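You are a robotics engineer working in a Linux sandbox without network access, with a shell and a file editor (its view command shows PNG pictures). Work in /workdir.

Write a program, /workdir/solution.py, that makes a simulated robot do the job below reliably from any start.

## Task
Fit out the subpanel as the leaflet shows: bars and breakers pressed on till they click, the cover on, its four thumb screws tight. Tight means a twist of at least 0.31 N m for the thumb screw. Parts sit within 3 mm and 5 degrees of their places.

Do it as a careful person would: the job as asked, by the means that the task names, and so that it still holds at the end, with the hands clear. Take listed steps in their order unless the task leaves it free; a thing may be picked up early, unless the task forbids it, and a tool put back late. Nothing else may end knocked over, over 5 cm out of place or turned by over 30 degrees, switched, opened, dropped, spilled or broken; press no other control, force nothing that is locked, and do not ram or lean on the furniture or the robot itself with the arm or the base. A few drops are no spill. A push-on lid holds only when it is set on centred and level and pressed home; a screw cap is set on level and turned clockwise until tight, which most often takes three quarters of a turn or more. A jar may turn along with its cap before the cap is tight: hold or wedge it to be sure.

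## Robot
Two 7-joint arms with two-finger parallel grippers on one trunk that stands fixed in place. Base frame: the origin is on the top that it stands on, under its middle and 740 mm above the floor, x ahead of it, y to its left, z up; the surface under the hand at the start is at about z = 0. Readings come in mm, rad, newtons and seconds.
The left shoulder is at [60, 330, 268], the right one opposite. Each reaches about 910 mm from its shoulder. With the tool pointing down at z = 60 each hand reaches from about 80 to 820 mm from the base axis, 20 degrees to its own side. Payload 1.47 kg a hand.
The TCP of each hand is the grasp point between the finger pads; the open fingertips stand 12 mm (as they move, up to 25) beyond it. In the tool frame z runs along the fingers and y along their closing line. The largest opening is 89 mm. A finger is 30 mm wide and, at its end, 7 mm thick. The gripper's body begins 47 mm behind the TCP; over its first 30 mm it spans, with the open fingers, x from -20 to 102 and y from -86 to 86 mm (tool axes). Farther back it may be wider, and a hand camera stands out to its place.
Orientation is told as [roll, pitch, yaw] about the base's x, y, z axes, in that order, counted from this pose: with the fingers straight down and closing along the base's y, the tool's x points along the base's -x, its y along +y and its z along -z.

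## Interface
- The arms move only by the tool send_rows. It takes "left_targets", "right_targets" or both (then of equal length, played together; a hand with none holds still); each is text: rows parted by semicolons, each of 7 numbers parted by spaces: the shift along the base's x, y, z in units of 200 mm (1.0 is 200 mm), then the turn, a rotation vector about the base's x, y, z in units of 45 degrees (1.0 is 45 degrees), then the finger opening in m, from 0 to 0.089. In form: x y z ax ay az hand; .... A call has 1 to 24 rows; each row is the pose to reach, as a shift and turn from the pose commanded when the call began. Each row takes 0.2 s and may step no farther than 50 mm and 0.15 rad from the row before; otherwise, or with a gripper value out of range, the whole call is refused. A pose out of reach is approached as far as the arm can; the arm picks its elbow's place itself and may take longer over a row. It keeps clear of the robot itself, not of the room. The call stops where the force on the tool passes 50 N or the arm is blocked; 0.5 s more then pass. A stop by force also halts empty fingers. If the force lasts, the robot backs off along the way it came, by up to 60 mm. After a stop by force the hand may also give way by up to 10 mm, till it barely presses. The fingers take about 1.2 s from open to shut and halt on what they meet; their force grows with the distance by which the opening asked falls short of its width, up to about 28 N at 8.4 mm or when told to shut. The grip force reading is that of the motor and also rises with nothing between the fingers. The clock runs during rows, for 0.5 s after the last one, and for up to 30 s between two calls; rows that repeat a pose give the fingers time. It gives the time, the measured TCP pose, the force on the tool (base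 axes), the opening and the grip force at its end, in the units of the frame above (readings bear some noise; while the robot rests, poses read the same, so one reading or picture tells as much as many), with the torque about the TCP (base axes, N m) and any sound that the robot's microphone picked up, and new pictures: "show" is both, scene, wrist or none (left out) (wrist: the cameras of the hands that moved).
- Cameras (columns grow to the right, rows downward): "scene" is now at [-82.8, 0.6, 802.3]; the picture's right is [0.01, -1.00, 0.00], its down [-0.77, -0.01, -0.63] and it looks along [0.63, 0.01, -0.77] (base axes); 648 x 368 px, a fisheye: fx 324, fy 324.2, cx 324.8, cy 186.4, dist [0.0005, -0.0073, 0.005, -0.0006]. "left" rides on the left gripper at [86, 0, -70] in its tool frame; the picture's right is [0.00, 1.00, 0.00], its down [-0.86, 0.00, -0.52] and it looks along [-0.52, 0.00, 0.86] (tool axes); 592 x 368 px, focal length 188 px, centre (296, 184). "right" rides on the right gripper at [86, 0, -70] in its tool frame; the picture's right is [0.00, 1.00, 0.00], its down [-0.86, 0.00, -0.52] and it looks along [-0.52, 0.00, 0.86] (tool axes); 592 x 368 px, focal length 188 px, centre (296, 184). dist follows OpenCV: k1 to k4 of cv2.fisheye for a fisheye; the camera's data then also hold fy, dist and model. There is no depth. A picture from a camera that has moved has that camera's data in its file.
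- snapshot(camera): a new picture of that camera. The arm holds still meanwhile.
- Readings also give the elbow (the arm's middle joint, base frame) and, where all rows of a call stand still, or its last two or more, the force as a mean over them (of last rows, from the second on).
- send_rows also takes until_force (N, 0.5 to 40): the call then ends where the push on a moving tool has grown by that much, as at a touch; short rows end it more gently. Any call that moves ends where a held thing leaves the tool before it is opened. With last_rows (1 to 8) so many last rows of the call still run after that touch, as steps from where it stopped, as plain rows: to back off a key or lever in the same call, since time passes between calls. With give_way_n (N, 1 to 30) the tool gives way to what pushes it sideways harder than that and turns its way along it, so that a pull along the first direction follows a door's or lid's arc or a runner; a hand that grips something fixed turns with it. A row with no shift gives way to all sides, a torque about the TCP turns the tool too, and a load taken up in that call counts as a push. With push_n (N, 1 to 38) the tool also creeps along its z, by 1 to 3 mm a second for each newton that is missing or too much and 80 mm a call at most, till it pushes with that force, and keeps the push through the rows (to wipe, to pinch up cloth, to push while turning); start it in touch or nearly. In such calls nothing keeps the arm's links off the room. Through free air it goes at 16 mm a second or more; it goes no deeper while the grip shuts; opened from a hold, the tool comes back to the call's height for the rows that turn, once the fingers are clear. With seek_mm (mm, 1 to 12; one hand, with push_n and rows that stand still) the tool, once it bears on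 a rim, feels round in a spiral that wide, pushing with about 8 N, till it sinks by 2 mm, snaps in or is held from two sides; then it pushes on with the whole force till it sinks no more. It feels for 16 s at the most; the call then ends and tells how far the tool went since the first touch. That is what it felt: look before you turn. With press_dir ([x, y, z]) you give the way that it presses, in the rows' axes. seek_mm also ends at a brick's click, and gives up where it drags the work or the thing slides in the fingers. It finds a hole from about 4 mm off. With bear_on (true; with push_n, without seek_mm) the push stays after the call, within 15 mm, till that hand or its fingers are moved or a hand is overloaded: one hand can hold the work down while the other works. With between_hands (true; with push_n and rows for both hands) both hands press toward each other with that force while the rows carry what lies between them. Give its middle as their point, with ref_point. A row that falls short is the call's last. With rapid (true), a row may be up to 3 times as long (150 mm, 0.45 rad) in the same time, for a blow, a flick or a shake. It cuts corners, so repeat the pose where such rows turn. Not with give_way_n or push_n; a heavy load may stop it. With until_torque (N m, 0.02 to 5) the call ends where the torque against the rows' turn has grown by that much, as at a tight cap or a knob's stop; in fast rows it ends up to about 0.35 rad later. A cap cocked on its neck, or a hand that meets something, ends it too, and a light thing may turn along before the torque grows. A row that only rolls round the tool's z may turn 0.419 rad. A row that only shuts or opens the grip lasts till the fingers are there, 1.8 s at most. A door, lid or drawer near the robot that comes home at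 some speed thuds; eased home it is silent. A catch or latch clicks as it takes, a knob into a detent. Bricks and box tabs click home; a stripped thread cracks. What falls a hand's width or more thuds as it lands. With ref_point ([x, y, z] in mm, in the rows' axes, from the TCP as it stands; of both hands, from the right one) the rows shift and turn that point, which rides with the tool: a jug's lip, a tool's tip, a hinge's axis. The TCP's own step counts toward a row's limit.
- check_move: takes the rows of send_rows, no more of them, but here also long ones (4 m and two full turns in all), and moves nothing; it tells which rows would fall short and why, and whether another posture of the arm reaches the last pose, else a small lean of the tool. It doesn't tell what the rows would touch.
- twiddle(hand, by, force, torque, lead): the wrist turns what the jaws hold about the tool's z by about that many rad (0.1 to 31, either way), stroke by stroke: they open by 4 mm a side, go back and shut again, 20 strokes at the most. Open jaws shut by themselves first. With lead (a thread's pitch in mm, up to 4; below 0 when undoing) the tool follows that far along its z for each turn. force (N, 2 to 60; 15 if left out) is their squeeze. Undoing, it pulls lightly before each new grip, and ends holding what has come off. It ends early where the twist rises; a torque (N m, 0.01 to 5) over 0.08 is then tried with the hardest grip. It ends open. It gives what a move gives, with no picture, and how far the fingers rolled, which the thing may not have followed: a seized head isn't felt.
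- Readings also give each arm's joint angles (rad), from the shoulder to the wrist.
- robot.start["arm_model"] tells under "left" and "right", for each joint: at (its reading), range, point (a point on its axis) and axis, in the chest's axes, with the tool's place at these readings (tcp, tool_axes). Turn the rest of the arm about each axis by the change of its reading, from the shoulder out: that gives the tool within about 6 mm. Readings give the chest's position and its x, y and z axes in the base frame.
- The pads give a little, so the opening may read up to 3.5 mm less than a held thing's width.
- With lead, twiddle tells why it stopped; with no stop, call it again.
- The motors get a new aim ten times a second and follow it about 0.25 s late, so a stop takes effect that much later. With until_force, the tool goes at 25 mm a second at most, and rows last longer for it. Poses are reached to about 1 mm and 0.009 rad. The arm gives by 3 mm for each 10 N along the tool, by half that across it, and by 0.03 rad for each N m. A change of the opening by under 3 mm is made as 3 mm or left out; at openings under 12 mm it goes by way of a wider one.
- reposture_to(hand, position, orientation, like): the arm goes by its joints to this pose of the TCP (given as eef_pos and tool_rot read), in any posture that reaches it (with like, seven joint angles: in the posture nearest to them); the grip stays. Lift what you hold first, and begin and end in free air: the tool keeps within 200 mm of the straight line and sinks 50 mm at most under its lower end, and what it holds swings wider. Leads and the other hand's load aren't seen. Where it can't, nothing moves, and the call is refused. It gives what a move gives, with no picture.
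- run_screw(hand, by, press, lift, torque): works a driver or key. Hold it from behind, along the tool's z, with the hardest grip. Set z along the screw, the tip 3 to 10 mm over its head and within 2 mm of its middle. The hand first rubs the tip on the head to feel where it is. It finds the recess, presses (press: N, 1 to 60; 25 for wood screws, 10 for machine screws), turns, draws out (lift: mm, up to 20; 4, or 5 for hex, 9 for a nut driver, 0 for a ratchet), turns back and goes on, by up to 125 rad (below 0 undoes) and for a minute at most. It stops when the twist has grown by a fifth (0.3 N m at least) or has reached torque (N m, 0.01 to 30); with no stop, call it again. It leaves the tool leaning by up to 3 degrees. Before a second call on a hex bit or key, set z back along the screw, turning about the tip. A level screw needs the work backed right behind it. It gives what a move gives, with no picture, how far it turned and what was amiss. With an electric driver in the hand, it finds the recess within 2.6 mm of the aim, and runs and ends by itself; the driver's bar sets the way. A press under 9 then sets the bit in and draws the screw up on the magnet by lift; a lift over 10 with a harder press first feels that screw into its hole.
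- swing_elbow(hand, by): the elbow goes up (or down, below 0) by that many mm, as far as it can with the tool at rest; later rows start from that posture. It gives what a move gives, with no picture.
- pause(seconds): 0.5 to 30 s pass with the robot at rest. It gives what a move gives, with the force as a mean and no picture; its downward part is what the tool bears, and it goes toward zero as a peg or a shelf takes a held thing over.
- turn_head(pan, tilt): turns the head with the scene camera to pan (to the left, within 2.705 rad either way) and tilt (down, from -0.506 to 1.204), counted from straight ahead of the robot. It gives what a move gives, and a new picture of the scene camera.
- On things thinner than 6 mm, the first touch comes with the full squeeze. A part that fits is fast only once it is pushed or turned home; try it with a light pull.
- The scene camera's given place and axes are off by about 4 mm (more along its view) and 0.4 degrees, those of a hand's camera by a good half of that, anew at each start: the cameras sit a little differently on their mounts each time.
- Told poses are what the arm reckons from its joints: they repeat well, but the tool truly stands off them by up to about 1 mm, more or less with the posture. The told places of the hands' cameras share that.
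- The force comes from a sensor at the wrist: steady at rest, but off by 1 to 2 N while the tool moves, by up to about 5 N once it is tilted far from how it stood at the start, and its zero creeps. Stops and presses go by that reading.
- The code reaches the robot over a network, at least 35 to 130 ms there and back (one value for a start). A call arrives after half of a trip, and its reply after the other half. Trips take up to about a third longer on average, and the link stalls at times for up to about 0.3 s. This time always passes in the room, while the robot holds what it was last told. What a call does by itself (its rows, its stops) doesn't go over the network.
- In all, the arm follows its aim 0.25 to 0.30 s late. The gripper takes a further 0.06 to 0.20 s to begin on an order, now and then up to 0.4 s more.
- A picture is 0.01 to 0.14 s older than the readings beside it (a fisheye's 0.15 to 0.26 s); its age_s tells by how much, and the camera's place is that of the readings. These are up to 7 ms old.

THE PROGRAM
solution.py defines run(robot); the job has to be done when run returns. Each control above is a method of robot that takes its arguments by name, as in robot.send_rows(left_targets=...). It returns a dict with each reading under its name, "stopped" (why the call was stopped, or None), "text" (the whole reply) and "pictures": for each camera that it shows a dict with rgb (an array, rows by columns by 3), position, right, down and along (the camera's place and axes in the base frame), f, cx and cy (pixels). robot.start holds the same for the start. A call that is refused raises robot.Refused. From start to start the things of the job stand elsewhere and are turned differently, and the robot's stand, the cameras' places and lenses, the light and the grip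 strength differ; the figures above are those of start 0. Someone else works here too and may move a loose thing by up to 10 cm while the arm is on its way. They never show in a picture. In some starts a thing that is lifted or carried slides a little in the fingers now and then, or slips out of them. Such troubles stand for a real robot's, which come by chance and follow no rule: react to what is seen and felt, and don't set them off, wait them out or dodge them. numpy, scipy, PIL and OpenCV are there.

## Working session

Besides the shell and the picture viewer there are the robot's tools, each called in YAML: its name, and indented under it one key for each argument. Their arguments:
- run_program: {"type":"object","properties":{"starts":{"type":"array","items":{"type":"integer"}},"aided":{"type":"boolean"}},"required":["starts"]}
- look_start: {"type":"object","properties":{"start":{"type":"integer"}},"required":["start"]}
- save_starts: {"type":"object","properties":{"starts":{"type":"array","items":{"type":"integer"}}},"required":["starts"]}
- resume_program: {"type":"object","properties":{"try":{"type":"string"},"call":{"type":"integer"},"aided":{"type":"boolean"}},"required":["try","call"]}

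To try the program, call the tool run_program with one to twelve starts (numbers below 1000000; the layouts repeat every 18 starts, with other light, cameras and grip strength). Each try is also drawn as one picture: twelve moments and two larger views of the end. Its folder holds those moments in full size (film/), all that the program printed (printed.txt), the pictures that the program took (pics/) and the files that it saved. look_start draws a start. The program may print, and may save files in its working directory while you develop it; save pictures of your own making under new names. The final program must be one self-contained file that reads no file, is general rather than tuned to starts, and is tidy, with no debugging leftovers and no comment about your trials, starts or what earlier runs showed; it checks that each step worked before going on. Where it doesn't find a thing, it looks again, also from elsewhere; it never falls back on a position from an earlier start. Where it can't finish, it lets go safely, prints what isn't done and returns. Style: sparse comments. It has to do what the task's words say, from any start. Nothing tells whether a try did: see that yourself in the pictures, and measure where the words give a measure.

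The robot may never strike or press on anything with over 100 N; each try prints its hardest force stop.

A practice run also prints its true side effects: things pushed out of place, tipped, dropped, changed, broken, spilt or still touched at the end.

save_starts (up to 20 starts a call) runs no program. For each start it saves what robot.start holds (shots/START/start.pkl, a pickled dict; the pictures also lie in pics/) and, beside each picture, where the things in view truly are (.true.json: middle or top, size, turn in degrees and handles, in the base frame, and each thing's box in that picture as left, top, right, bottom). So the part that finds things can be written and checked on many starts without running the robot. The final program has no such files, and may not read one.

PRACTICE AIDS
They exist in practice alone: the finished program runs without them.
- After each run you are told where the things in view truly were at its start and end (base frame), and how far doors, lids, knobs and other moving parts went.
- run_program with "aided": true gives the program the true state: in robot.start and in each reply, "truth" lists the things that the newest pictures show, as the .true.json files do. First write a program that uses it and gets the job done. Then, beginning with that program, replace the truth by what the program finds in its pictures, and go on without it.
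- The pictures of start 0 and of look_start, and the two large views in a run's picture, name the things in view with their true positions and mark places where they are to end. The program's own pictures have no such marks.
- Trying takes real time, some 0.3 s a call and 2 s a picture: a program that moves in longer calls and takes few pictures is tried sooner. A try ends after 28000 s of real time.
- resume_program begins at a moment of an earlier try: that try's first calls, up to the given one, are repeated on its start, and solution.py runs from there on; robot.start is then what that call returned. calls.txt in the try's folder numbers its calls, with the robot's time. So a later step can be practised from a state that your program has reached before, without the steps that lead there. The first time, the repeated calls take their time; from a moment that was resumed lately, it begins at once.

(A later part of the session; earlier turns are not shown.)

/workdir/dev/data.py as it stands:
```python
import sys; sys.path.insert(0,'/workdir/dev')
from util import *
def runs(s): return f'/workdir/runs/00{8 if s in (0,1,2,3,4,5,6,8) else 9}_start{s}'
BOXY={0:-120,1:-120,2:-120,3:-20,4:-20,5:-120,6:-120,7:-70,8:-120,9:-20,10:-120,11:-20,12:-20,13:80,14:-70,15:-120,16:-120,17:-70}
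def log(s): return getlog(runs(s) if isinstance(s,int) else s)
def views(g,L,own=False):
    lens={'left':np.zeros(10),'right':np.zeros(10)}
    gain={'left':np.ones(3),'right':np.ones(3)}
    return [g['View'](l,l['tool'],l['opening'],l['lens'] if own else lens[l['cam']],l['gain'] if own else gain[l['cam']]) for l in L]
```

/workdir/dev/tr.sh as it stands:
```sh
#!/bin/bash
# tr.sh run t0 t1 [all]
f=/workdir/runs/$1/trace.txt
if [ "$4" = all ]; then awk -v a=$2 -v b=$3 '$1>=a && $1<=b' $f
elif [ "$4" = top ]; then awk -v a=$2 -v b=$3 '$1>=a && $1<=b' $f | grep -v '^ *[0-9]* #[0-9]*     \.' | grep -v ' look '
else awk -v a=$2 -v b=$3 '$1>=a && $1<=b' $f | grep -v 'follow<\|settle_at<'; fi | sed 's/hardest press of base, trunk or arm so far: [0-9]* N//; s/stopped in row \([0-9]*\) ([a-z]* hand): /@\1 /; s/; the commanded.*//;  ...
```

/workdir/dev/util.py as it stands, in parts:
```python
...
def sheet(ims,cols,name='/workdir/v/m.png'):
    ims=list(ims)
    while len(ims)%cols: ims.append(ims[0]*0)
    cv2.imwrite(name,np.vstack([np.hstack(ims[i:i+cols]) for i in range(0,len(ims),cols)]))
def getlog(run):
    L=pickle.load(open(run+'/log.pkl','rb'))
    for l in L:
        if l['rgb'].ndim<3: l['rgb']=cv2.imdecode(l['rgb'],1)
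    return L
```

```bash
cd /workdir; for s in 3 9 14 16 4 2; do echo $s leant $(grep -c leant runs/019_start$s/trace.txt) pop $(grep -c "heard:.*pop" runs/019_start$s/trace.txt) snap $(grep -c "heard:.*snap" runs/019_start$s/trace.txt); done; grep -h leant runs/019_start*/trace.txt | cut -c1-230 | head -8; dev/tr.sh 019_start4 60 260 all | cut -c1-170 | head -120
```

```text
3 leant 0 pop 0 snap 10
9 leant 0 pop 1 snap 11
14 leant 1 pop 0 snap 0
16 leant 1 pop 0 snap 0
4 leant 0 pop 0 snap 11
2 leant 0 pop 0 snap 0
 392 #178     . r swing<travel<view_from<close_views [ 438.6 -543.6  129.7] ln [0. 0.] yaw 90 F [-0.2 -0.2 -0.1] op 88.9 the right upper arm leant on something, up to 8 N J [-25   1  -4 133   0  46  60]
 513 #241     . r swing<travel<view_from<hunt [ 467.4 -639.9  209.4] ln [-0. -0.] yaw -180 F [-0.1  0.1  0.1] op 88.8 the right upper arm leant on something, up to 7 N J [-36   9  -1 109   0  62 -37]
 68 #40  l swing<travel<view_from<close_views [652 429.1 130 ] ln [0 0] yaw 90 F [ 0.2 0 -0.1] op 88.9 J [ 7 32 -20 92 12 59 -107]
 68 #41 look 16 l view_from<close_views<inspect<locate
 71 #42  l swing<travel<view_from<close_views [652.5 428.9 129.8] ln [0 0] yaw -180 F [ 0.1 -0.1 0 ] op 88.9 J [ 9 32 -23 92 14 59 -18]
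 71 #43 look 17 l view_from<close_views<inspect<locate
 71 #43 INSPECT silver [653.1 429.2 23.5] -> [653.1 429.3 17.7] tilt 0 yaw -12.1 cpu 1
 71 #43 PLAN silver [653.1 429.3 17.7] tilt 0 yaw -12.1 -> [424.7 24.5 29.6] tilt 0 yaw 179.9 left cost 12 w 12 op 24 rel 17 g [ 0 0 28] leans 0 0 cpu 0.6
 76 #44  l swing<travel<pick<bring_nearer [652.5 429.7 128.2] ln [0 0] yaw -102 F [0.1 0.1 0.1] op 88.9 J [ 9 33 -23 92 14 59 60]
 78 #45  l grip<travel<pick<bring_nearer [652.5 429.6 128 ] ln [0 0] yaw -102 F [ 0.1 -0.1 0.1] op 24.4 J [ 9 33 -23 92 14 59 60]
 80 #46  l ease_to<travel<pick<bring_nearer [652.7 429.5 91.2] ln [0 0] yaw -102 F [ 0.1 -0.2 0.1] op 24.4 J [ 8 36 -22 93 16 54 59]
 80 #47 look 18 l pick<bring_nearer
 80 #47 fit pick d [ 0.6 -0.2 0 ] turn [0 0 -0.2] m 0.84
 81 #48  l swing<pick<bring_nearer [653.5 429.3 87.7] ln [0 0] yaw -102 F [0.2 0 0.2] op 24.4 J [ 8 36 -22 93 16 54 58]
 86 #49  l ease_to<pick<bring_nearer [653.6 429.1 45.6] ln [0 0] yaw -102 F [ 0.1 -0.2 -0.1] op 24.4 J [ 7 40 -21 94 17 49 58]
 87 #50  l grip<pick<bring_nearer [653.5 429.1 45.5] ln [0 0] yaw -102 F [-0.1 -0.2 -0.1] op 12.0 J [ 7 40 -21 94 17 49 58]
 90 #51  l ease_to<lift<bring_nearer [653.5 428.8 59.8] ln [0 0] yaw -102 F [ 0.2 0 -0.7] op 12.0 J [ 8 39 -21 94 17 51 58]
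 92 #52  l rise<lift<bring_nearer [653.6 429.2 132.2] ln [0 0] yaw -102 F [ 0.1 0.1 -0.7] op 12.0 J [ 9 32 -23 91 14 59 60]
 95 #53  l swing<travel<put<bring_nearer [424.5 24.1 132.3] ln [ 0 0] yaw 90 F [ 0.3 0.1 -0.7] op 12.0 J [ 58 9 -18 124 3 48 -53]
 97 #54  l ease_to<travel<put<bring_nearer [424.7 24.9 88.7] ln [ 0 0] yaw 90 F [ 0 0.2 -1.4] op 12.0 J [ 57 13 -17 126 6 41 -54]
 97 #55 look 19 l aim<put<bring_nearer
 97 #55 in_hand d [ 0.7 0 -0.1] turn [0 -0.1 0 ] m 0.72
 97 #55 fit track_box d [ 0.2 -0.1 0 ] turn [0 0 0.1] m 0.69
 98 #56  l swing<aim<put<bring_nearer [424.6 24.7 89.5] ln [ 0 0] yaw 90 F [ 0 0 -0.7] op 12.0 J [ 60 14 -20 126 7 42 -55]
 100 #57  l ease_to<feel_in<put<bring_nearer [424.2 25.4 65.9] ln [ 0 0] yaw 90 F [ 0.1 0 -0.7] op 12.0 J [ 59 16 -19 127 8 38 -56]
 103 #58  l ease_to<arrived<feel_in<put [425.4 24.8 59 ] ln [ 0 0] yaw 90 F [0.5 0.1 0.3] T [-50 80 -10] op 12.0 @11 TOUCH
 104 #59  l grip<release<put<bring_nearer [424.3 25.1 59 ] ln [ 0 0] yaw 90 F [0.4 0 0.1] op 17.2 J [ 59 17 -19 127 9 37 -57]
 106 #60  l rise<press_on<press_home [424.6 25.2 128.8] ln [ 0 0] yaw 90 F [0.2 0 0.2] op 17.2 J [ 59 9 -20 124 4 47 -53]
 106 #61  l swing<travel<press_on<press_home [424.7 25 128.5] ln [ 0 0] yaw 90 F [0.3 0 0 ] op 17.2 J [ 59 9 -20 124 4 47 -53]
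 108 #62  l grip<travel<press_on<press_home [424.1 23.9 128.2] ln [ 0 0] yaw 90 F [0.4 0 0.1] op 0.0 J [ 59 9 -19 124 4 48 -53]
 110 #63  l ease_to<travel<press_on<press_home [424.7 24.8 81.8] ln [ 0 0] yaw 90 F [0.1 0 0.2] op 0.0 J [ 58 14 -18 126 7 41 -55]
 114 #64  l ease_to<press_on<press_home [425.4 24.5 67.8] ln [ 0 0] yaw 90 F [0.1 0.4 0.6] T [-40 60 0] op 0.0 @15 TOUCH
 115 #65  l press<press_on<press_home [425.8 24.3 67.6] ln [0 0] yaw 90 F [-1.6 2.4 9.6] op 0.0 J [ 57 16 -17 127 8 38 -56]
 116 #66  l press<press_on<press_home [425.9 24.4 67.5] ln [0 0] yaw 90 F [-2.9 4.4 18.7] op 0.0 J [ 57 16 -17 127 8 38 -56]
 116 #67  l press<press_on<press_home [425.5 24.8 66.3] ln [0 -1] yaw 90 F [-4.1 4.3 26.3] op 0.0 heard: snap J [ 57 16 -17 127 8 37 -56]
 118 #68  l press_on<press_home [421.7 27.4 82.6] ln [ 0 0] yaw 90 F [ 0.1 -0.1 0 ] op 0.0 J [ 57 13 -17 127 6 40 -55]
 118 #68 PRINT done: silver bar
 118 #68 INSTALL copper [ 74 -45 29.6]
 119 #69  l rise<travel<view_from<close_views [421.7 27.3 128.7] ln [ 0 0] yaw 90 F [0.2 0.1 0 ] op 0.0 J [ 57 8 -18 125 3 47 -53]
 121 #70  l swing<travel<view_from<close_views [653.5 239.8 130.3] ln [0 0] yaw 90 F [0.2 0 0.1] op 0.0 J [ 26 32 -21 92 13 58 -89]
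 124 #71  l grip<travel<view_from<close_views [653.7 240.2 130.2] ln [0 0] yaw 90 F [0.2 0 0.1] op 88.9 J [ 26 32 -21 92 13 58 -89]
 124 #72 look 20 l view_from<close_views<inspect<locate
 127 #73  l swing<travel<view_from<close_views [654 239.8 130 ] ln [0 0] yaw -180 F [ 0.3 -0.1 0.1] op 88.9 J [ 25 32 -21 92 13 59 1]
 127 #74 look 21 l view_from<close_views<inspect<locate
 127 #74 INSPECT copper [653.9 240.3 23.5] -> [654.1 240.2 17.7] tilt 0 yaw -0.1 cpu 1
 127 #74 PLAN copper [654.1 240.2 17.7] tilt 0 yaw -0.1 -> [570.8 -65.8 29.6] tilt 0 yaw -0.0 left cost 23 w 12 op 24 rel 17 g [ 0 0 28] leans 0 0 cpu 0.5
 131 #75  l swing<travel<pick<bring_nearer [654.3 239.9 128.7] ln [0 0] yaw -90 F [0.2 0 0.1] op 88.9 J [ 27 33 -23 91 14 59 90]
 133 #76  l grip<travel<pick<bring_nearer [654.4 240.3 128.6] ln [0 0] yaw -90 F [0.2 0 0.1] op 23.9 J [ 27 33 -23 91 14 59 90]
 135 #77  l ease_to<travel<pick<bring_nearer [654.5 240.5 90 ] ln [0 0] yaw -90 F [0.2 0.2 0.1] op 23.9 J [ 26 36 -21 93 15 54 89]
 135 #78 look 22 l pick<bring_nearer
 135 #78 fit pick d [ 0.3 -0.2 0 ] turn [0 0 -0.1] m 0.84
 136 #79  l swing<pick<bring_nearer [654.6 240.4 86.9] ln [0 0] yaw -90 F [0.3 0 0.2] op 23.9 J [ 26 36 -21 93 16 54 89]
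 141 #80  l ease_to<pick<bring_nearer [654.9 239.7 54.2] ln [0 0] yaw -90 F [0.2 0.2 0.2] T [-30 30 0] op 23.9 @20 TOUCH
 141 #80 PRINT copper: the fingers met something; trying again
 141 #80 LET GO
 142 #81  l rise<let_go [654.7 240.4 129.1] ln [0 0] yaw -90 F [0.3 0.2 0.3] op 23.9 J [ 26 32 -22 91 14 59 90]
 143 #82  l swing<travel<view_from<close_views [654.9 240.3 129.7] ln [0 0] yaw -90 F [0.3 0.1 0.2] op 23.9 J [ 26 32 -22 91 14 59 90]
 145 #83  l grip<travel<view_from<close_views [654.9 240.3 129.7] ln [0 0] yaw -90 F [0.3 0.1 0.1] op 88.4 J [ 26 32 -22 91 14 59 90]
 145 #84 look 23 l view_from<close_views<inspect<locate
 148 #85  l swing<travel<view_from<close_views [654.6 239.4 130 ] ln [0 0] yaw 180 F [0.3 0 0.2] op 88.4 J [ 24 32 -19 91 12 59 1]
 148 #86 look 24 l view_from<close_views<inspect<locate
 150 #87  l swing<travel<view_from<close_views [627.5 301 130.2] ln [0 0] yaw 180 F [0.4 0.4 0.1] op 88.4 J [ 21 26 -21 101 11 55 -4]
 150 #88 look 25 l view_from<close_views<inspect<locate
 152 #89  l swing<travel<view_from<close_views [627.8 300.3 129.8] ln [0 0] yaw 90 F [0.2 0.2 0.1] op 88.4 J [ 20 26 -20 101 10 55 -94]
 152 #90 look 26 l view_from<close_views<inspect<locate
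 152 #90 INSPECT copper [654.5 240 23.5] -> [627.8 300.4 17.7] tilt 0 yaw 2.0 cpu 2
 152 #90 PLAN copper [627.8 300.4 17.7] tilt 0 yaw 2.0 -> [570.8 -65.8 29.6] tilt 0 yaw -0.0 left cost 23 w 12 op 24 rel 17 g [ 0 17 28] leans 0 0 cpu 0.6
 155 #91  l swing<travel<pick<bring_nearer [626.8 316.8 128 ] ln [0 0] yaw 92 F [0.2 0.1 0.2] op 88.4 J [ 19 26 -20 102 11 55 -94]
 157 #92  l grip<travel<pick<bring_nearer [626.9 317.3 128.2] ln [0 0] yaw 92 F [0.3 0.1 0.1] op 24.4 J [ 19 26 -20 102 11 55 -94]
 159 #93  l ease_to<travel<pick<bring_nearer [627.4 317.6 91.1] ln [0 0] yaw 92 F [0.3 0.2 0.3] op 24.4 J [ 18 29 -19 103 12 50 -95]
 159 #94 look 27 l pick<bring_nearer
 159 #94 fit pick d [0.2 0.6 0 ] turn [ 0 0 -0.1] m 0.84
 160 #95  l swing<pick<bring_nearer [627.5 317.7 87.6] ln [0 0] yaw 92 F [0.2 0.1 0 ] op 24.4 J [ 18 29 -19 103 12 50 -95]
 165 #96  l ease_to<pick<bring_nearer [628.1 318 46.1] ln [0 0] yaw 92 F [0.5 0.1 0.1] op 24.4 J [ 17 34 -17 104 14 44 -96]
 166 #97  l grip<pick<bring_nearer [627.8 318 45.7] ln [0 0] yaw 92 F [0.4 0.2 0.2] op 12.0 J [ 17 33 -17 104 14 44 -96]
 169 #98  l ease_to<lift<bring_nearer [627.1 318 59.5] ln [0 0] yaw 92 F [ 0.2 0.2 -0.6] op 12.0 J [ 17 32 -17 104 13 46 -95]
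 171 #99  l rise<lift<bring_nearer [627.8 318.1 132 ] ln [0 0] yaw 92 F [ 0.2 0.2 -0.6] op 12.0 J [ 19 25 -21 101 11 55 -94]
 174 #100  l swing<travel<put<bring_nearer [571.3 -47.1 131.2] ln [0 0] yaw 90 F [ 0.1 0 -0.6] op 12.0 J [ 50 39 -20 80 14 63 -61]
 177 #101  l ease_to<travel<put<bring_nearer [571.1 -48.8 90.9] ln [0 0] yaw 90 F [ 0.2 0.3 -0.5] op 12.0 J [ 50 42 -18 82 14 58 -62]
 177 #102 look 28 l aim<put<bring_nearer
 177 #102 in_hand d [0.2 0 0.2] turn [0 0.1 0 ] m 0.65
 177 #102 fit track_box d [ 0.2 -0.1 0 ] turn [ 0 0 -0.1] m 0.88
 178 #103  l swing<aim<put<bring_nearer [571.2 -48.6 90.5] ln [0 0] yaw 90 F [ 0.1 0.3 -0.5] op 12.0 J [ 50 42 -18 82 14 58 -62]
 180 #104  l ease_to<feel_in<put<bring_nearer [571.2 -49.2 66.6] ln [0 0] yaw 90 F [ 0 0.2 -0.7] op 12.0 J [ 50 44 -17 83 15 55 -62]
 182 #105  l ease_to<arrived<feel_in<put [571.4 -48.4 58.9] ln [0 0] yaw 90 F [0.3 1.2 0.6] T [-10 10 0] op 12.0 @11 TOUCH
 184 #106  l grip<release<put<bring_nearer [570.9 -49.7 58.7] ln [ 0 0] yaw 90 F [0.3 0.3 0.3] op 17.2 J [ 50 45 -17 83 14 55 -61]
 185 #107  l rise<press_on<press_home [570.9 -49.3 128.7] ln [ 0 0] yaw 90 F [0.3 0.3 0 ] op 17.2 J [ 49 39 -18 80 12 63 -60]
 186 #108  l swing<travel<press_on<press_home [571.5 -66 128.3] ln [ 0 0] yaw 90 F [0.4 0.1 0.4] op 17.2 J [ 51 42 -19 76 14 65 -59]
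 187 #109  l grip<travel<press_on<press_home [570.8 -66.7 128.3] ln [0 0] yaw 90 F [0.1 0.2 0.3] op 0.0 J [ 51 42 -19 76 14 65 -60]
 190 #110  l ease_to<travel<press_on<press_home [570.9 -66.2 82.5] ln [0 0] yaw 90 F [0.1 0.2 0.2] op 0.0 J [ 50 45 -18 78 14 59 -60]
 194 #111  l ease_to<press_on<press_home [571.5 -66.2 67.5] ln [0 0] yaw 90 F [0 0.3 0.7] T [-20 60 10] op 0.0 @17 TOUCH
 195 #112  l press<press_on<press_home [571.8 -66.3 67.4] ln [ 0 0] yaw 90 F [-1.4 1.7 7 ] op 0.0 J [ 50 46 -17 79 15 57 -60]
 196 #113  l press<press_on<press_home [571.9 -66.3 67.2] ln [0 0] yaw 90 F [-3.4 3.2 13.9] op 0.0 J [ 50 46 -17 79 15 57 -60]
 196 #114  l press<press_on<press_home [571.4 -65.7 66.2] ln [0 -1] yaw 90 F [-2 1.7 17.9] op 0.0 heard: snap J [ 50 45 -17 80 14 56 -60]
 197 #115  l press_on<press_home [567.2 -63.4 81.7] ln [0 0] yaw 90 F [ 0.2 0.3 -0.2] op 0.0 J [ 50 44 -17 80 14 58 -60]
 197 #115 PRINT done: copper bar
 197 #115 INSTALL white [ 0 38.1 14.2]
 197 #115 PLAN white [401.4 259.9 17.7] tilt 0 yaw -0.1 -> [497.1 17.3 14.2] tilt 0 yaw -0.2 left cost 5 w 44 op 56 rel 54 g [ 0 0 66.4] leans 0 0 cpu 0.5
 200 #116  l rise<travel<pick<bring_nearer [568.3 -63.5 128.7] ln [0 0] yaw 90 F [0.2 0.3 0.1] op 0.0 J [ 50 41 -17 77 12 64 -59]
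 204 #117  l swing<travel<pick<bring_nearer [401.3 259.3 128.6] ln [0 0] yaw -90 F [0.4 0.3 0.2] op 0.0 J [ 29 -15 -17 150 -6 45 107]
 206 #118  l grip<travel<pick<bring_nearer [401.5 259.2 128.5] ln [0 0] yaw -90 F [0.3 0.4 0.1] op 55.6 J [ 29 -15 -17 150 -6 45 107]
 206 #119 look 29 l pick<bring_nearer
 206 #119 fit pick d [ 1 -0.2 0 ] turn [ 0 0 0] m 0.78
 207 #120  l swing<pick<bring_nearer [402.5 259.7 125.3] ln [0 0] yaw -90 F [-0.1 0.3 0.2] op 55.6 J [ 29 -15 -17 150 -6 44 106]
 212 #121  l ease_to<pick<bring_nearer [402.1 259.7 84.2] ln [0 0] yaw -90 F [0.4 0.3 0 ] op 55.6 J [ 29 -8 -18 153 -4 35 105]
 214 #122  l grip<pick<bring_nearer [402.1 259.7 84.5] ln [0 0] yaw -90 F [0.4 0.1 0.2] op 43.9 J [ 29 -8 -18 153 -4 35 105]
 216 #123  l ease_to<lift<bring_nearer [402.6 259.9 98.1] ln [0 0] yaw -90 F [ 0.3 0.1 -1.2] op 43.9 J [ 28 -11 -17 152 -5 38 105]
 218 #124  l rise<lift<bring_nearer [402.1 259.3 172 ] ln [0 0] yaw -90 F [ 0.2 0.4 -1 ] op 43.9 J [ 30 -20 -17 146 -7 53 108]
 221 #125  l swing<travel<put<bring_nearer [497.5 18.1 170.7] ln [0 0] yaw -90 F [ 0.3 0.3 -0.8] op 43.9 J [ 54 17 -20 107 7 58 121]
 223 #126  l ease_to<travel<put<bring_nearer [496.9 17.3 148.7] ln [0 0] yaw -90 F [ 0.2 0.4 -1 ] op 43.9 J [ 54 18 -20 108 8 55 120]
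 223 #127 look 30 l aim<put<bring_nearer
 223 #127 in_hand d [-1 0 -0.3] turn [0 0.1 0 ] m 0.62
 223 #127 fit track_box d [-0.3 0.5 0 ] turn [ 0 0 0] m 0.81
 224 #128  l swing<aim<put<bring_nearer [496.6 19.1 148.8] ln [0 0] yaw -90 F [ 0.4 0.4 -0.9] op 43.9 J [ 54 18 -20 109 8 54 120]
 226 #129  l ease_to<feel_in<put<bring_nearer [497.1 18.8 127.5] ln [0 0] yaw -90 F [ 0.1 0.2 -1 ] op 43.9 J [ 53 20 -19 110 8 52 120]
 231 #130  l ease_to<arrived<feel_in<put [497 18.9 103 ] ln [0 0] yaw -90 F [ 0.2 0.3 -0.8] op 43.9 J [ 53 22 -19 111 10 48 119]
 235 #131  l ease_to<arrived<feel_in<put [497.2 18.2 82 ] ln [0 0] yaw -90 F [0.6 0.2 0.3] T [-90 -40 0] op 43.9 @18 TOUCH
 236 #132  l grip<release<put<bring_nearer [496.3 18.5 81.8] ln [0 0] yaw -90 F [0.2 0.3 0.2] op 54.3 J [ 52 24 -18 112 10 45 118]
 238 #133  l rise<press_on<press_home [495.9 18.9 128.3] ln [0 0] yaw -90 F [ 0.2 0.4 -0.1] op 54.3 J [ 53 20 -19 110 8 51 120]
 240 #134  l swing<travel<press_on<press_home [477.6 18 129.1] ln [0 0] yaw 180 F [0.3 0.3 0.1] op 54.3 J [ 57 17 -21 113 8 51 31]
 242 #135  l grip<travel<press_on<press_home [477.6 18.1 128.8] ln [0 0] yaw 180 F [0.4 0.2 0.1] op 0.0 J [ 56 17 -21 113 8 51 31]
 243 #136  l ease_to<travel<press_on<press_home [478.2 17.8 109.9] ln [0 0] yaw 180 F [0.3 0.2 0.2] op 0.0 J [ 56 19 -21 114 9 48 30]
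```

```bash
cd /workdir && dev/tr.sh 019_start4 700 1700 all | grep -v " l swing\| r swing\| look \| grip<travel\|rise<\|ease_to<travel\|ease_to<lift" | sed 's/<bring_nearer//; s/ J \[.*//' | cut -c1-170 | awk '$1>=745' | head -150
```

```text
 745 #425 fit pick d [ 0.2 -0.1 0 ] turn [0 0 0] m 0.85
 751 #427  l ease_to<pick [601.6 274.1 49.4] ln [0 0] yaw -120 F [0.3 0.1 0 ] op 37.2
 753 #428  l grip<pick [601.6 274.1 49.6] ln [0 0] yaw -120 F [0.1 0 0.3] op 24.7
 761 #433 fit track_box d [-0.9 0.3 0 ] turn [ 0 0 -0.2] m 0.93
 763 #435  l ease_to<feel_in<put [ 413.3 -169 103.3] ln [0 0] yaw 165 F [0.4 0 0.1] op 24.7
 766 #436  l ease_to<arrived<feel_in<put [ 413 -168.7 97 ] ln [0 0] yaw 165 F [0.3 0.3 0.2] T [30 0 0] op 24.7 @9 TOUCH
 784 #437  l seek<feel_in<put [ 412.3 -167.3 93.7] ln [0 0] yaw 165 F [ 4.3 -5.5 3.5] op 24.7 the left tool went since the first touch: [-1.2, 0.8, -0.1]
 785 #438  l grip<release<put [ 412.2 -167.3 93.6] ln [0 -1] yaw 165 F [ 0.3 0 -0.2] op 34.3
 785 #438 PLAN screw [ 413.1 -169 51 ] tilt 0 yaw -75.1 -> [ 578.9 -169 51 ] tilt 0 yaw -150.1 right cost 7 w 25 op 37 rel 35 g [0 0 42.3] leans 0 0 cpu 0.5
 793 #443 fit pick d [-0.7 0.8 0 ] turn [0 0 0] m 0.83
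 799 #445  r ease_to<pick [ 412.4 -168.1 94 ] ln [0 0] yaw -150 F [ 0 -0.6 -0.5] op 37.7
 800 #446  r grip<pick [ 412.5 -168.4 93.9] ln [0 0] yaw -150 F [ 0.7 -2.2 -0.5] op 24.7
 802 #448  r lift [ 412.9 -168.3 93.9] ln [0 0] yaw -150 F [ 0.3 -1.4 1.9] op 24.7
 811 #453 fit track_box d [-0.6 0.5 0 ] turn [ 0 0 -0.2] m 0.91
 813 #455  r ease_to<feel_in<put [ 577.9 -168.7 103.2] ln [0 0] yaw 135 F [-0.1 -0.7 -0.6] op 24.7
 816 #456  r ease_to<arrived<feel_in<put [ 578 -168.1 94.2] ln [ 0 0] yaw 135 F [ 2.1 2 -0.8] T [90 70 0] op 24.7 @11 TOUCH
 817 #457  r grip<release<put [ 577.4 -169.2 94.1] ln [ 0 0] yaw 135 F [ 0 -0.6 -0.4] op 34.3
 823 #462 fit tighten d [ 0 -0.4 0 ] turn [ 0 0 0] m 0.76
 827 #464  r ease_to<tighten [ 577.8 -168.9 91.9] ln [0 0] yaw -163 F [-0.3 -1 -0.4] op 37.7
 890 #465  r tighten [ 579.2 -169 89.8] ln [0 0] yaw 7 F [-0.5 -1.1 -0.2] op 37.7 fingers rolled: 19.024 strokes: 7
 935 #466  r tighten [ 579.4 -168.9 89.3] ln [0 0] yaw 175 F [-0.5 -1 -0.2] T [130 -60 20] op 37.7 fingers rolled: 6.336 strokes: 5 stopped: the twist at the wrist rose t
 936 #467  r tighten [ 579.9 -168.7 119.7] ln [-1 0] yaw 175 F [-0.4 -0.9 -0.5] op 40.3
 938 #469 fit tighten d [ 0 0 -1.1] turn [ 0 0 0] m 0.70
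 938 #469 PRINT done: thumb screw 1
 938 #469 INSTALL screw [ -83 -148 51]
 948 #476 INSPECT screw [688 312.4 14.1] -> [688.3 312.3 0 ] tilt 0 yaw -0.1 cpu 2
 948 #476 PLAN screw [688.3 312.3 0 ] tilt 0 yaw -0.1 -> [ 411.8 -167.9 51 ] tilt 0 yaw -150.3 left cost 11 w 25 op 37 rel 35 g [ 8 0 42.3] leans 0 0 cpu 0.9
 957 #480 fit pick d [ 0.1 -0.2 0 ] turn [0 0 0] m 0.67
 963 #482  l ease_to<pick [696.5 312.2 42.8] ln [ 0 0] yaw 180 F [0.3 0.2 0.2] op 37.2
 964 #483  l grip<pick [696.3 312.2 42.4] ln [ 0 0] yaw 180 F [0.2 0.2 0.2] op 24.4
 974 #488 fit track_box d [ 0.4 -0.2 0 ] turn [ 0 0 -0.2] m 0.92
 976 #490  l ease_to<feel_in<put [ 405 -171.9 103.8] ln [ 0 0] yaw 29 F [0.2 0.3 0 ] op 24.4
 979 #491  l ease_to<arrived<feel_in<put [ 405.3 -171.2 95.3] ln [ 0 0] yaw 29 F [0.7 0.3 0.1] T [-80 30 10] op 24.4 @11 TOUCH
 980 #492  l grip<release<put [ 405 -172.4 95.3] ln [ 0 0] yaw 29 F [0.2 0.1 0.1] op 34.3
 986 #497 fit tighten d [ 0.1 -0.1 0 ] turn [ 0 0 0] m 0.74
 990 #499  l ease_to<tighten [ 411.6 -168.4 93.1] ln [0 0] yaw 125 F [0.3 0 0.1] op 37.7
1054 #500  l tighten [ 412 -167.4 90.5] ln [0 -1] yaw -55 F [0.4 0.2 0 ] op 37.2 fingers rolled: 18.85 strokes: 7
1101 #501  l tighten [ 412.4 -167.2 89.1] ln [0 0] yaw 95 F [0.6 0.2 0.2] T [-50 80 0] op 36.4 fingers rolled: 6.336 strokes: 5 stopped: the twist at the wrist rose to th
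1102 #502  l tighten [ 411.6 -167.3 119.1] ln [0 0] yaw 95 F [ 0.4 0.6 -0.5] op 39.5
1104 #504 fit tighten d [ 0 0 -1.4] turn [ 0 0 0] m 0.77
1104 #504 PRINT done: thumb screw 2
1104 #504 INSTALL screw [ 83 148 51]
1113 #510 INSPECT screw [602 394.2 20.8] -> [602.2 394.4 6.7] tilt 0 yaw -0.1 cpu 0
1113 #510 PLAN screw [602.2 394.4 6.7] tilt 0 yaw -0.1 -> [580.3 126.8 51 ] tilt 0 yaw -150.5 left cost 2 w 25 op 37 rel 35 g [0 0 42.3] leans 0 0 cpu 0.7
1120 #514 fit pick d [ 0.3 -0.3 0 ] turn [0 0 0] m 0.85
1126 #516  l ease_to<pick [602.6 394.3 49.3] ln [ 0 0] yaw -75 F [0.3 0.3 0.2] op 36.9
1127 #517  l grip<pick [602.6 394.3 49.4] ln [ 0 0] yaw -75 F [0.4 0.1 0.4] op 24.7
1137 #522 fit track_box d [-0.9 0.3 0 ] turn [ 0 0 0] m 0.81
1139 #524  l ease_to<feel_in<put [579.8 126.9 103.1] ln [0 0] yaw 135 F [0.5 0.1 0 ] op 24.7
1142 #525  l ease_to<arrived<feel_in<put [579.9 127.6 93.6] ln [ 0 0] yaw 135 F [1.2 0.1 0.3] T [-80 10 10] op 24.7 @12 TOUCH
1144 #526  l grip<release<put [579.9 127.6 93.5] ln [ 0 0] yaw 135 F [0.6 0.3 0 ] op 34.3
1149 #531 fit tighten d [-0.4 0 0 ] turn [0 0 0] m 0.71
1152 #533  l ease_to<tighten [578.8 127.1 92.6] ln [0 0] yaw 159 F [0.6 0 0.3] op 37.7
1217 #534  l tighten [579.7 126.9 89.3] ln [ 1 -1] yaw -1 F [0.2 0.3 0 ] op 37.7 fingers rolled: 18.5 strokes: 7
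1262 #535  l tighten [579.6 127.3 88 ] ln [ 0 0] yaw 137 F [ 0.1 0.2 -0.1] T [-50 20 -20] op 37.7 fingers rolled: 6.859 strokes: 5 stopped: the twist at the wrist rose to
1263 #536  l tighten [579.3 127.2 117.8] ln [ 0 0] yaw 137 F [ 0.4 0.3 -0.2] op 40.3
1265 #538 fit tighten d [ 0 0 -1.6] turn [0 0 0] m 0.71
1265 #538 PRINT done: thumb screw 3
1265 #538 INSTALL screw [-83 148 51]
1271 #544 INSPECT screw [597.1 158.7 12.6] -> [598 172.8 12.5] tilt 90 yaw -91.8 cpu 2
1271 #544 PLAN none screw [598 172.8 12.5] tilt 90 yaw -91.8 cpu 1.8
1271 #544 PUSH screw
1271 #544 PLAN screw [568 173.7 12.5] tilt 90 yaw -91.8 -> [471.6 278.6 30.3] tilt 90 yaw -42.2 left cost 246 w 25 op 31 rel 30 g [-20.3 5.5 10.7] leans 17 17 cpu 1.8
1271 #544 PLAN none screw [598 172.8 12.5] tilt 90 yaw -91.8 cpu 1.8
1293 #548  l ease_to<push_free [628.2 162.5 32.1] ln [-11 0] yaw -92 F [0.4 0.4 0.1] op 0.0
1297 #549  l push_free [593.2 163.9 31.9] ln [-11 0] yaw -92 F [ 0.8 0.9 -0.2] op 0.0
1298 #550  l push_free [596.2 163.7 31.7] ln [-11 0] yaw -92 F [-0.1 1.1 -0.1] op 0.0
1311 #560 INSPECT screw [567.5 159.6 12.5] -> [551.1 173.2 12.7] tilt 90 yaw -91.7 cpu 2
1311 #560 PLAN none screw [551.1 173.2 12.7] tilt 90 yaw -91.7 cpu 2.2
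1311 #560 PUSH screw
1311 #560 PLAN none screw [581.1 172.3 12.7] tilt 90 yaw -91.7 cpu 2.3
1311 #560 PLAN screw [551.1 173.2 12.7] tilt 90 yaw -91.7 -> [475.3 350.9 30.3] tilt 90 yaw 152.8 left cost 190 w 25 op 37 rel 35 g [-20.5 0 6.7] leans 8 8 cpu 1.6
1311 #560 PLAN none screw [551.1 173.2 12.7] tilt 90 yaw -91.7 cpu 2.6
1339 #565  l ease_to<push_free [608.6 158.6 31.1] ln [0 22] yaw -180 F [0.3 0.5 0.3] op 0.0
1341 #566  l push_free [609.1 181.7 32.2] ln [0 22] yaw -180 F [ 0.4 -2 1.5] op 0.0
1342 #567  l push_free [608.7 181.5 31 ] ln [ 0 22] yaw -180 F [0.3 0.4 0.3] op 0.0
1356 #577 SURVEY cpu 1 board [508.6 319 0 ] tilt 0 yaw 2.3
1356 #577 screw [551.1 173.2 12.7] tilt 90 yaw -91.7
1362 #581 INSPECT screw [550.7 159.1 12.7] -> [550.8 173.3 12.6] tilt 90 yaw -93.3 cpu 0
1362 #581 PLAN screw [550.8 173.3 12.6] tilt 90 yaw -93.3 -> [492.3 345.4 30.3] tilt 90 yaw 152.8 left cost 196 w 25 op 37 rel 35 g [-19.1 0 6.9] leans 8 8 cpu 1.6
1374 #585 fit pick d [ 0.5 -1 0 ] turn [0 0 0] m 0.00
1374 #585 PRINT screw: it is not where it was; trying again
1374 #585 LET GO
1381 #589 fit track_box d [-0.3 0.2 0 ] turn [0 0 0.1] m 0.87
1385 #593 INSPECT screw [550 159.2 12.6] -> [550.9 173 12.6] tilt 90 yaw -92.4 cpu 0
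1385 #593 PLAN screw [550.9 173 12.6] tilt 90 yaw -92.4 -> [492.3 345.4 30.3] tilt 90 yaw 152.8 left cost 196 w 25 op 37 rel 35 g [-19.1 0 6.9] leans 8 8 cpu 1.3
1396 #597 fit pick d [ 0.5 -1 0 ] turn [0 0 0] m 0.00
1396 #597 PRINT screw: it is not where it was; trying again
1396 #597 LET GO
1402 #601 fit track_box d [ 0.2 -0.4 0 ] turn [0 0 0] m 0.89
1408 #605 INSPECT screw [550.3 158.9 12.6] -> [551.3 173.1 12.5] tilt 90 yaw -93.0 cpu 1
1408 #605 PLAN screw [551.3 173.1 12.5] tilt 90 yaw -93.0 -> [492.3 345.4 30.3] tilt 90 yaw 152.8 left cost 196 w 25 op 37 rel 35 g [-19.1 0 6.9] leans 8 8 cpu 1.4
1420 #609 fit pick d [ 3.5 -1 0 ] turn [0 0 0] m 0.00
1420 #609 PRINT screw: it is not where it was; trying again
1420 #609 LET GO
1426 #613 fit track_box d [-0.2 0.3 0 ] turn [ 0 0 0] m 0.85
1432 #617 INSPECT screw [550.5 159.1 12.5] -> [551 173.2 12.4] tilt 90 yaw -92.6 cpu 0
1432 #617 PLAN screw [551 173.2 12.4] tilt 90 yaw -92.6 -> [492.3 345.4 30.3] tilt 90 yaw 152.8 left cost 196 w 25 op 37 rel 35 g [-19.1 0 6.9] leans 8 8 cpu 1.3
1443 #621 fit pick d [ 0.5 -1 0 ] turn [0 0 0] m 0.00
1443 #621 PRINT screw: it is not where it was; trying again
1443 #621 LET GO
1449 #625 fit track_box d [ 0.3 -0.2 0 ] turn [ 0 0 0] m 0.86
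1454 #629 INSPECT screw [550.4 159.1 12.4] -> [550.7 173.3 12.3] tilt 90 yaw -91.4 cpu 1
1454 #629 PLAN screw [550.7 173.3 12.3] tilt 90 yaw -91.4 -> [492.3 345.4 30.3] tilt 90 yaw 152.8 left cost 188 w 25 op 37 rel 35 g [-19.1 0 6.9] leans 8 8 cpu 1.4
1466 #633 fit pick d [ 2.5 -0.1 0 ] turn [0 0 0] m 0.47
1472 #635  l ease_to<pick [552.7 165.7 31.1] ln [-7 0] yaw 89 F [-0.1 0.2 0.1] op 36.9
1473 #636  l grip<pick [552.9 165.8 31.4] ln [-7 0] yaw 89 F [0.1 0.3 0.3] op 24.7
1488 #641  l ease_to<feel_in<put [490.7 352.3 58.1] ln [7 2] yaw -75 F [0.3 0.1 0.1] op 24.7
1491 #642  l ease_to<arrived<feel_in<put [490.2 352.7 49.4] ln [7 2] yaw -75 F [ 0 -0.2 0.6] T [-20 50 0] op 24.7 @11 TOUCH
1492 #643  l grip<release<put [490.2 352.8 49.4] ln [7 2] yaw -75 F [0.5 0.1 0.1] op 34.3
1499 #649 INSPECT screw [488.6 359 30.3] -> [492.5 345.3 30.2] tilt 90 yaw 153.6 cpu 0
1499 #649 PLAN screw [492.5 345.3 30.2] tilt 90 yaw 153.6 -> [413.3 128.5 51 ] tilt 0 yaw -120.5 left cost 69 w 25 op 37 rel 35 g [-17.7 0 35.1] leans 37 53 cpu 0.9
1509 #654 fit pick d [-0.2 -0.2 0 ] turn [0 0 0] m 0.75
1515 #656  l ease_to<pick [483.1 378.8 48 ] ln [-36 -10] yaw 106 F [0 0.8 0 ] op 37.2
1517 #657  l grip<pick [483.1 378.8 48 ] ln [-36 -10] yaw 106 F [0.1 0.8 0 ] op 24.4
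1529 #663 fit track_box d [-0.6 -5.3 0 ] turn [0 0 0.1] m 0.59
1529 #663 fit track_box d [-0.6 -5.4 0 ] turn [0 0 0.1] m 0.60
1530 #665 fit track_box d [0.1 1.1 0 ] turn [ 0 0 0] m 0.69
1533 #667  l ease_to<feel_in<put [420.6 139 96.5] ln [-45 26] yaw -121 F [-0.1 1.3 0.1] op 24.4
1534 #668  l ease_to<arrived<feel_in<put [420.6 139 93.8] ln [-45 26] yaw -120 F [-0.5 1.7 0.7] T [-170 -40 140] op 24.4 @6 TOUCH
1540 #669  l seek<feel_in<put [422.6 143.3 86 ] ln [-45 27] yaw -121 F [-0.1 2.1 1 ] T [-190 10 110] op 24.4 the left tool went since the first touch: [2.0, 4.1, -7.7] @2
1541 #670  l grip<release<put [422.6 143.3 85.9] ln [-45 27] yaw -121 F [-0.2 1.4 0.2] op 34.3
1548 #676 fit tighten d [-0.3 3.6 0 ] turn [ 0 0 0] m 0.48
1552 #678  l ease_to<tighten [413 124.5 92.3] ln [0 0] yaw 150 F [0.2 0.3 0.1] op 37.7
1615 #679  l tighten [414.3 128 89.3] ln [ 0 0] yaw -0 F [-0.1 0.1 -0.2] op 37.7 fingers rolled: 18.326 strokes: 7
1661 #680  l tighten [413.6 128.2 88.4] ln [0 0] yaw 152 F [ 0 0.1 -0.2] T [-40 -10 -10] op 36.4 fingers rolled: 7.662 strokes: 5 stopped: the twist at the wrist rose to 
1662 #681  l tighten [413.5 128.4 118.6] ln [0 0] yaw 152 F [ 0.1 0.1 -0.4] op 39.5
1664 #683 fit tighten d [ 0 0 -1.5] turn [ 0 0 0] m 0.15
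1664 #683 PRINT done: thumb screw 4
1664 #683 PRINT done: all breakers latched
1664 #683 LET GO
1668 #685 END
```

```bash
cd /workdir && dev/tr.sh 019_start14 60 290 all | grep -v " grip<travel\|rise<\|ease_to<travel\|ease_to<lift" | sed 's/<bring_nearer//; s/ J \[.*//' | cut -c1-170 | grep -v "swing<travel<view" | head -90
```

```text
 73 #40 look 16 l view_from<close_views<inspect<locate
 77 #42 look 17 l view_from<close_views<inspect<locate
 77 #42 INSPECT silver [707.8 372.8 10.2] -> [702.3 373.7 5.9] tilt 90 yaw -9.1 cpu 3
 77 #42 PLAN silver [702.3 373.7 5.9] tilt 90 yaw -9.1 -> [616.7 490.6 45.8] tilt 90 yaw 60.0 left cost 344 w 12 op 24 rel 22 g [-25.2 -34.7 5.8] leans 30 60 cpu 0.7
 77 #42 PUSH silver
 77 #42 PLAN silver [705.1 403.5 5.9] tilt 90 yaw -9.1 -> [616.7 490.6 45.8] tilt 90 yaw 60.0 left cost 343 w 12 op 24 rel 22 g [-25.2 -34.7 5.8] leans 30 60 cpu 0.7
 77 #42 PLAN silver [699.5 343.8 5.9] tilt 90 yaw -9.1 -> [616.7 490.6 45.8] tilt 90 yaw 60.0 left cost 356 w 12 op 18 rel 22 g [-25.2 -34.7 5.8] leans 30 60 cpu 0.8
 77 #42 PLAN silver [683.2 396.8 5.9] tilt 90 yaw -9.1 -> [617.5 493.5 45.8] tilt 90 yaw 90.0 left cost 203 w 12 op 24 rel 22 g [-25.2 -0.7 5.8] leans 30 60 cpu 0.7
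 77 #42 PLAN silver [707 423.5 5.9] tilt 90 yaw -9.1 -> [616.7 490.6 45.8] tilt 90 yaw 60.0 left cost 344 w 12 op 24 rel 22 g [-25.2 -34.7 5.8] leans 30 60 cpu 0.7
 77 #42 PLAN silver [697.7 323.9 5.9] tilt 90 yaw -9.1 -> [616.7 490.6 45.8] tilt 90 yaw 60.0 left cost 369 w 12 op 18 rel 22 g [-25.2 -34.7 5.8] leans 30 60 cpu 0.9
 77 #42 PLAN silver [694.9 294 5.9] tilt 90 yaw -9.1 -> [455.8 497.6 5.9] tilt 90 yaw -135.0 left cost 375 w 12 op 18 rel 22 g [-22.2 4 5.8] leans 0 0 cpu 0.9
 77 #42 PLAN silver [691.2 254.2 5.9] tilt 90 yaw -9.1 -> [448.8 498.5 5.9] tilt 90 yaw -60.0 left cost 379 w 12 op 18 rel 22 g [-22.2 42 5.8] leans 0 0 cpu 1.0
 77 #42 PLAN silver [702.3 373.7 5.9] tilt 90 yaw -9.1 -> [616.7 490.6 45.8] tilt 90 yaw 60.0 left cost 344 w 12 op 24 rel 22 g [-25.2 -34.7 5.8] leans 30 60 cpu 0.7
 94 #43  l swing<travel<push_free [737 323.8 137.4] ln [ 14 -17] yaw -50 F [0 0.2 0.5] op 88.9
 104 #46  l ease_to<push_free [736.9 323.9 28.9] ln [ 14 -17] yaw -50 F [-0.1 -0.2 0.3] op 0.0
 108 #47  l push_free [714.7 351.1 28.7] ln [ 14 -17] yaw -50 F [0.1 0.2 0.5] op 0.0
 109 #48  l push_free [716.5 348.2 28.9] ln [ 14 -17] yaw -50 F [-0.1 -0.2 0.4] op 0.0
 114 #52 look 18 l view_from<close_views<inspect<locate
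 116 #54 look 19 l view_from<close_views<inspect<locate
 116 #54 INSPECT silver [688.9 396.2 5.9] -> [695.6 375 5.9] tilt 90 yaw -28.4 cpu 3
 116 #54 PLAN silver [695.6 375 5.9] tilt 90 yaw -28.4 -> [617.5 493.5 45.8] tilt 90 yaw 90.0 left cost 223 w 12 op 18 rel 22 g [-25.1 -14.4 5.8] leans 22 68 cpu 0.7
 122 #55  l swing<travel<pick [691.3 380.2 144.6] ln [11 0] yaw 161 F [-0.2 0 0 ] op 88.9
 124 #56  l swing<travel<pick [699.2 359.5 132.4] ln [22 -3] yaw 82 F [-0.1 -0.2 0.4] op 88.9
 129 #59 look 20 l pick
 129 #59 fit pick d [-0.6 0 0 ] turn [ 0 0 -0.3] m 0.63
 130 #60  l swing<pick [698.6 360.2 73.1] ln [22 -3] yaw 82 F [-0.1 -0.1 0.3] op 17.5
 135 #61  l ease_to<pick [698.8 360.3 31.2] ln [22 -3] yaw 82 F [-0.3 0.3 0.7] op 17.5
 136 #62  l grip<pick [698.7 360.2 31.1] ln [22 -3] yaw 81 F [0.4 0 0.5] op 11.9
 144 #65  l swing<travel<put [641.3 420.3 157.3] ln [44 3] yaw 177 F [0 0.1 0 ] op 11.9
 147 #66  l swing<travel<put [611.4 468.6 163.1] ln [68 0] yaw -90 F [0.3 0.2 0.6] op 11.9
 151 #68 look 21 l put
 151 #68 in_hand d [0.4 0 0 ] turn [ 0 0.5 0 ] m 0.84
 152 #69  l swing<put [611.6 468.2 89.4] ln [67 0] yaw -90 F [0.1 0.1 1 ] op 11.9
 154 #70  l ease_to<feel_in<put [611.3 468.1 68.2] ln [67 0] yaw -90 F [-0.3 -0.3 0.9] op 11.9
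 156 #71  l ease_to<arrived<feel_in<put [611.6 468.2 60.6] ln [67 0] yaw -90 F [ 0.1 -0.2 2 ] T [-160 40 30] op 11.9 @11 TOUCH
 158 #72  l grip<release<put [611.6 468.3 60.6] ln [67 0] yaw -90 F [-0.1 0.1 1.5] op 22.0
 165 #78 look 22 l view_from<close_views<inspect<locate
 167 #80 look 23 l view_from<close_views<inspect<locate
 167 #80 INSPECT silver [611.7 493.5 45.8] -> None cpu 3
 167 #80 HUNT silver
 172 #82 look 24 l view_from<survey<hunt<locate
 174 #84 look 25 l view_from<survey<hunt<locate
 176 #86 look 26 l view_from<survey<hunt<locate
 179 #88 look 27 l view_from<survey<hunt<locate
 179 #88 SURVEY cpu 23 board [511.7 253.4 0 ] tilt 0 yaw 0.0
 179 #88 green [402.9 342.4 17.7] tilt 0 yaw 0.6
 179 #88 red [517.4 146.6 17.7] tilt 0 yaw 0.5
 179 #88 red [401.6 146.4 17.7] tilt 0 yaw 0.5
 179 #88 red [517.9 254.2 17.7] tilt 0 yaw -0.4
 179 #88 blue [517.4 200.4 17.7] tilt 0 yaw -0.8
 179 #88 blue [402.3 272.6 17.7] tilt 0 yaw 0.1
 179 #88 blue [517.6 308.6 17.7] tilt 0 yaw 0.0
 179 #88 white [517.4 362.1 17.7] tilt 0 yaw 0.4
 179 #88 white [402.1 209.3 17.7] tilt 0 yaw -1.0
 179 #88 screw [602.2 283.7 6.7] tilt 0 yaw 1.3
 179 #88 screw [602.1 224.5 6.7] tilt 0 yaw -0.7
 179 #88 screw [602.1 164.9 6.7] tilt 0 yaw 0.0
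 179 #88 screw [598.8 395.1 0 ] tilt 0 yaw -0.9
 179 #88 copper [641.3 264 17.7] tilt 0 yaw 8.1
 206 #90 look 28 l view_from<close_views<inspect<hunt
 208 #92 look 29 l view_from<close_views<inspect<hunt
 208 #92 INSPECT silver [682 650.3 22 ] -> None cpu 2
 212 #94 look 30 l view_from<close_views<inspect<hunt
 216 #96 look 31 l view_from<close_views<inspect<hunt
 216 #96 INSPECT silver [544 648.3 22 ] -> None cpu 2
 220 #98 look 32 l view_from<close_views<inspect<hunt
 222 #100 look 33 l view_from<close_views<inspect<hunt
 222 #100 INSPECT silver [470 594.3 22 ] -> None cpu 2
 227 #102 look 34 l view_from<close_views<inspect<hunt
 230 #104 look 35 l view_from<close_views<inspect<hunt
 230 #104 INSPECT silver [512.1 282.2 22 ] -> None cpu 1
 234 #106 look 36 l view_from<hunt<locate
 237 #107  l swing<travel<park<use [419.8 470.7 280.3] ln [0 0] yaw 150 F [-0.2 0 -0.2] op 88.9
 238 #109 look 37 r view_from<close_views<inspect<hunt
 242 #111 look 38 r view_from<close_views<inspect<hunt
 245 #113 look 39 r view_from<close_views<inspect<hunt
 248 #115 look 40 r view_from<close_views<inspect<hunt
 248 #115 INSPECT silver [ 507 -202.9 22 ] -> None cpu 3
 253 #117 look 41 r view_from<close_views<inspect<hunt
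 255 #119 look 42 r view_from<close_views<inspect<hunt
 260 #121 look 43 r view_from<close_views<inspect<hunt
 263 #123 look 44 r view_from<close_views<inspect<hunt
 263 #123 INSPECT silver [ 549 -164.9 22 ] -> [588.5 -24.3 11.2] tilt 88 yaw -75.9 cpu 3
 263 #123 PLAN none silver [588.5 -24.3 11.2] tilt 88 yaw -75.9 cpu 0.2
 263 #123 PUSH silver
 263 #123 PRINT silver: there is no room to grasp it; trying again
 263 #123 LET GO
 269 #125 look 45 r view_from<refind_box
 269 #125 fit track_box d [0.6 0.1 0 ] turn [ 0 0 -0.1] m 0.94
 271 #127 look 46 r view_from<close_views<inspect<locate
```

```bash
cd /workdir && python3 - <<'EOF'
import sys; sys.path.insert(0,'/workdir/dev')
from data import *
L=getlog('runs/019_start14')
sheet([L[i]['rgb'][...,::-1] for i in (21,22,23,44)],2)
EOF
```

```text
(no output)
```

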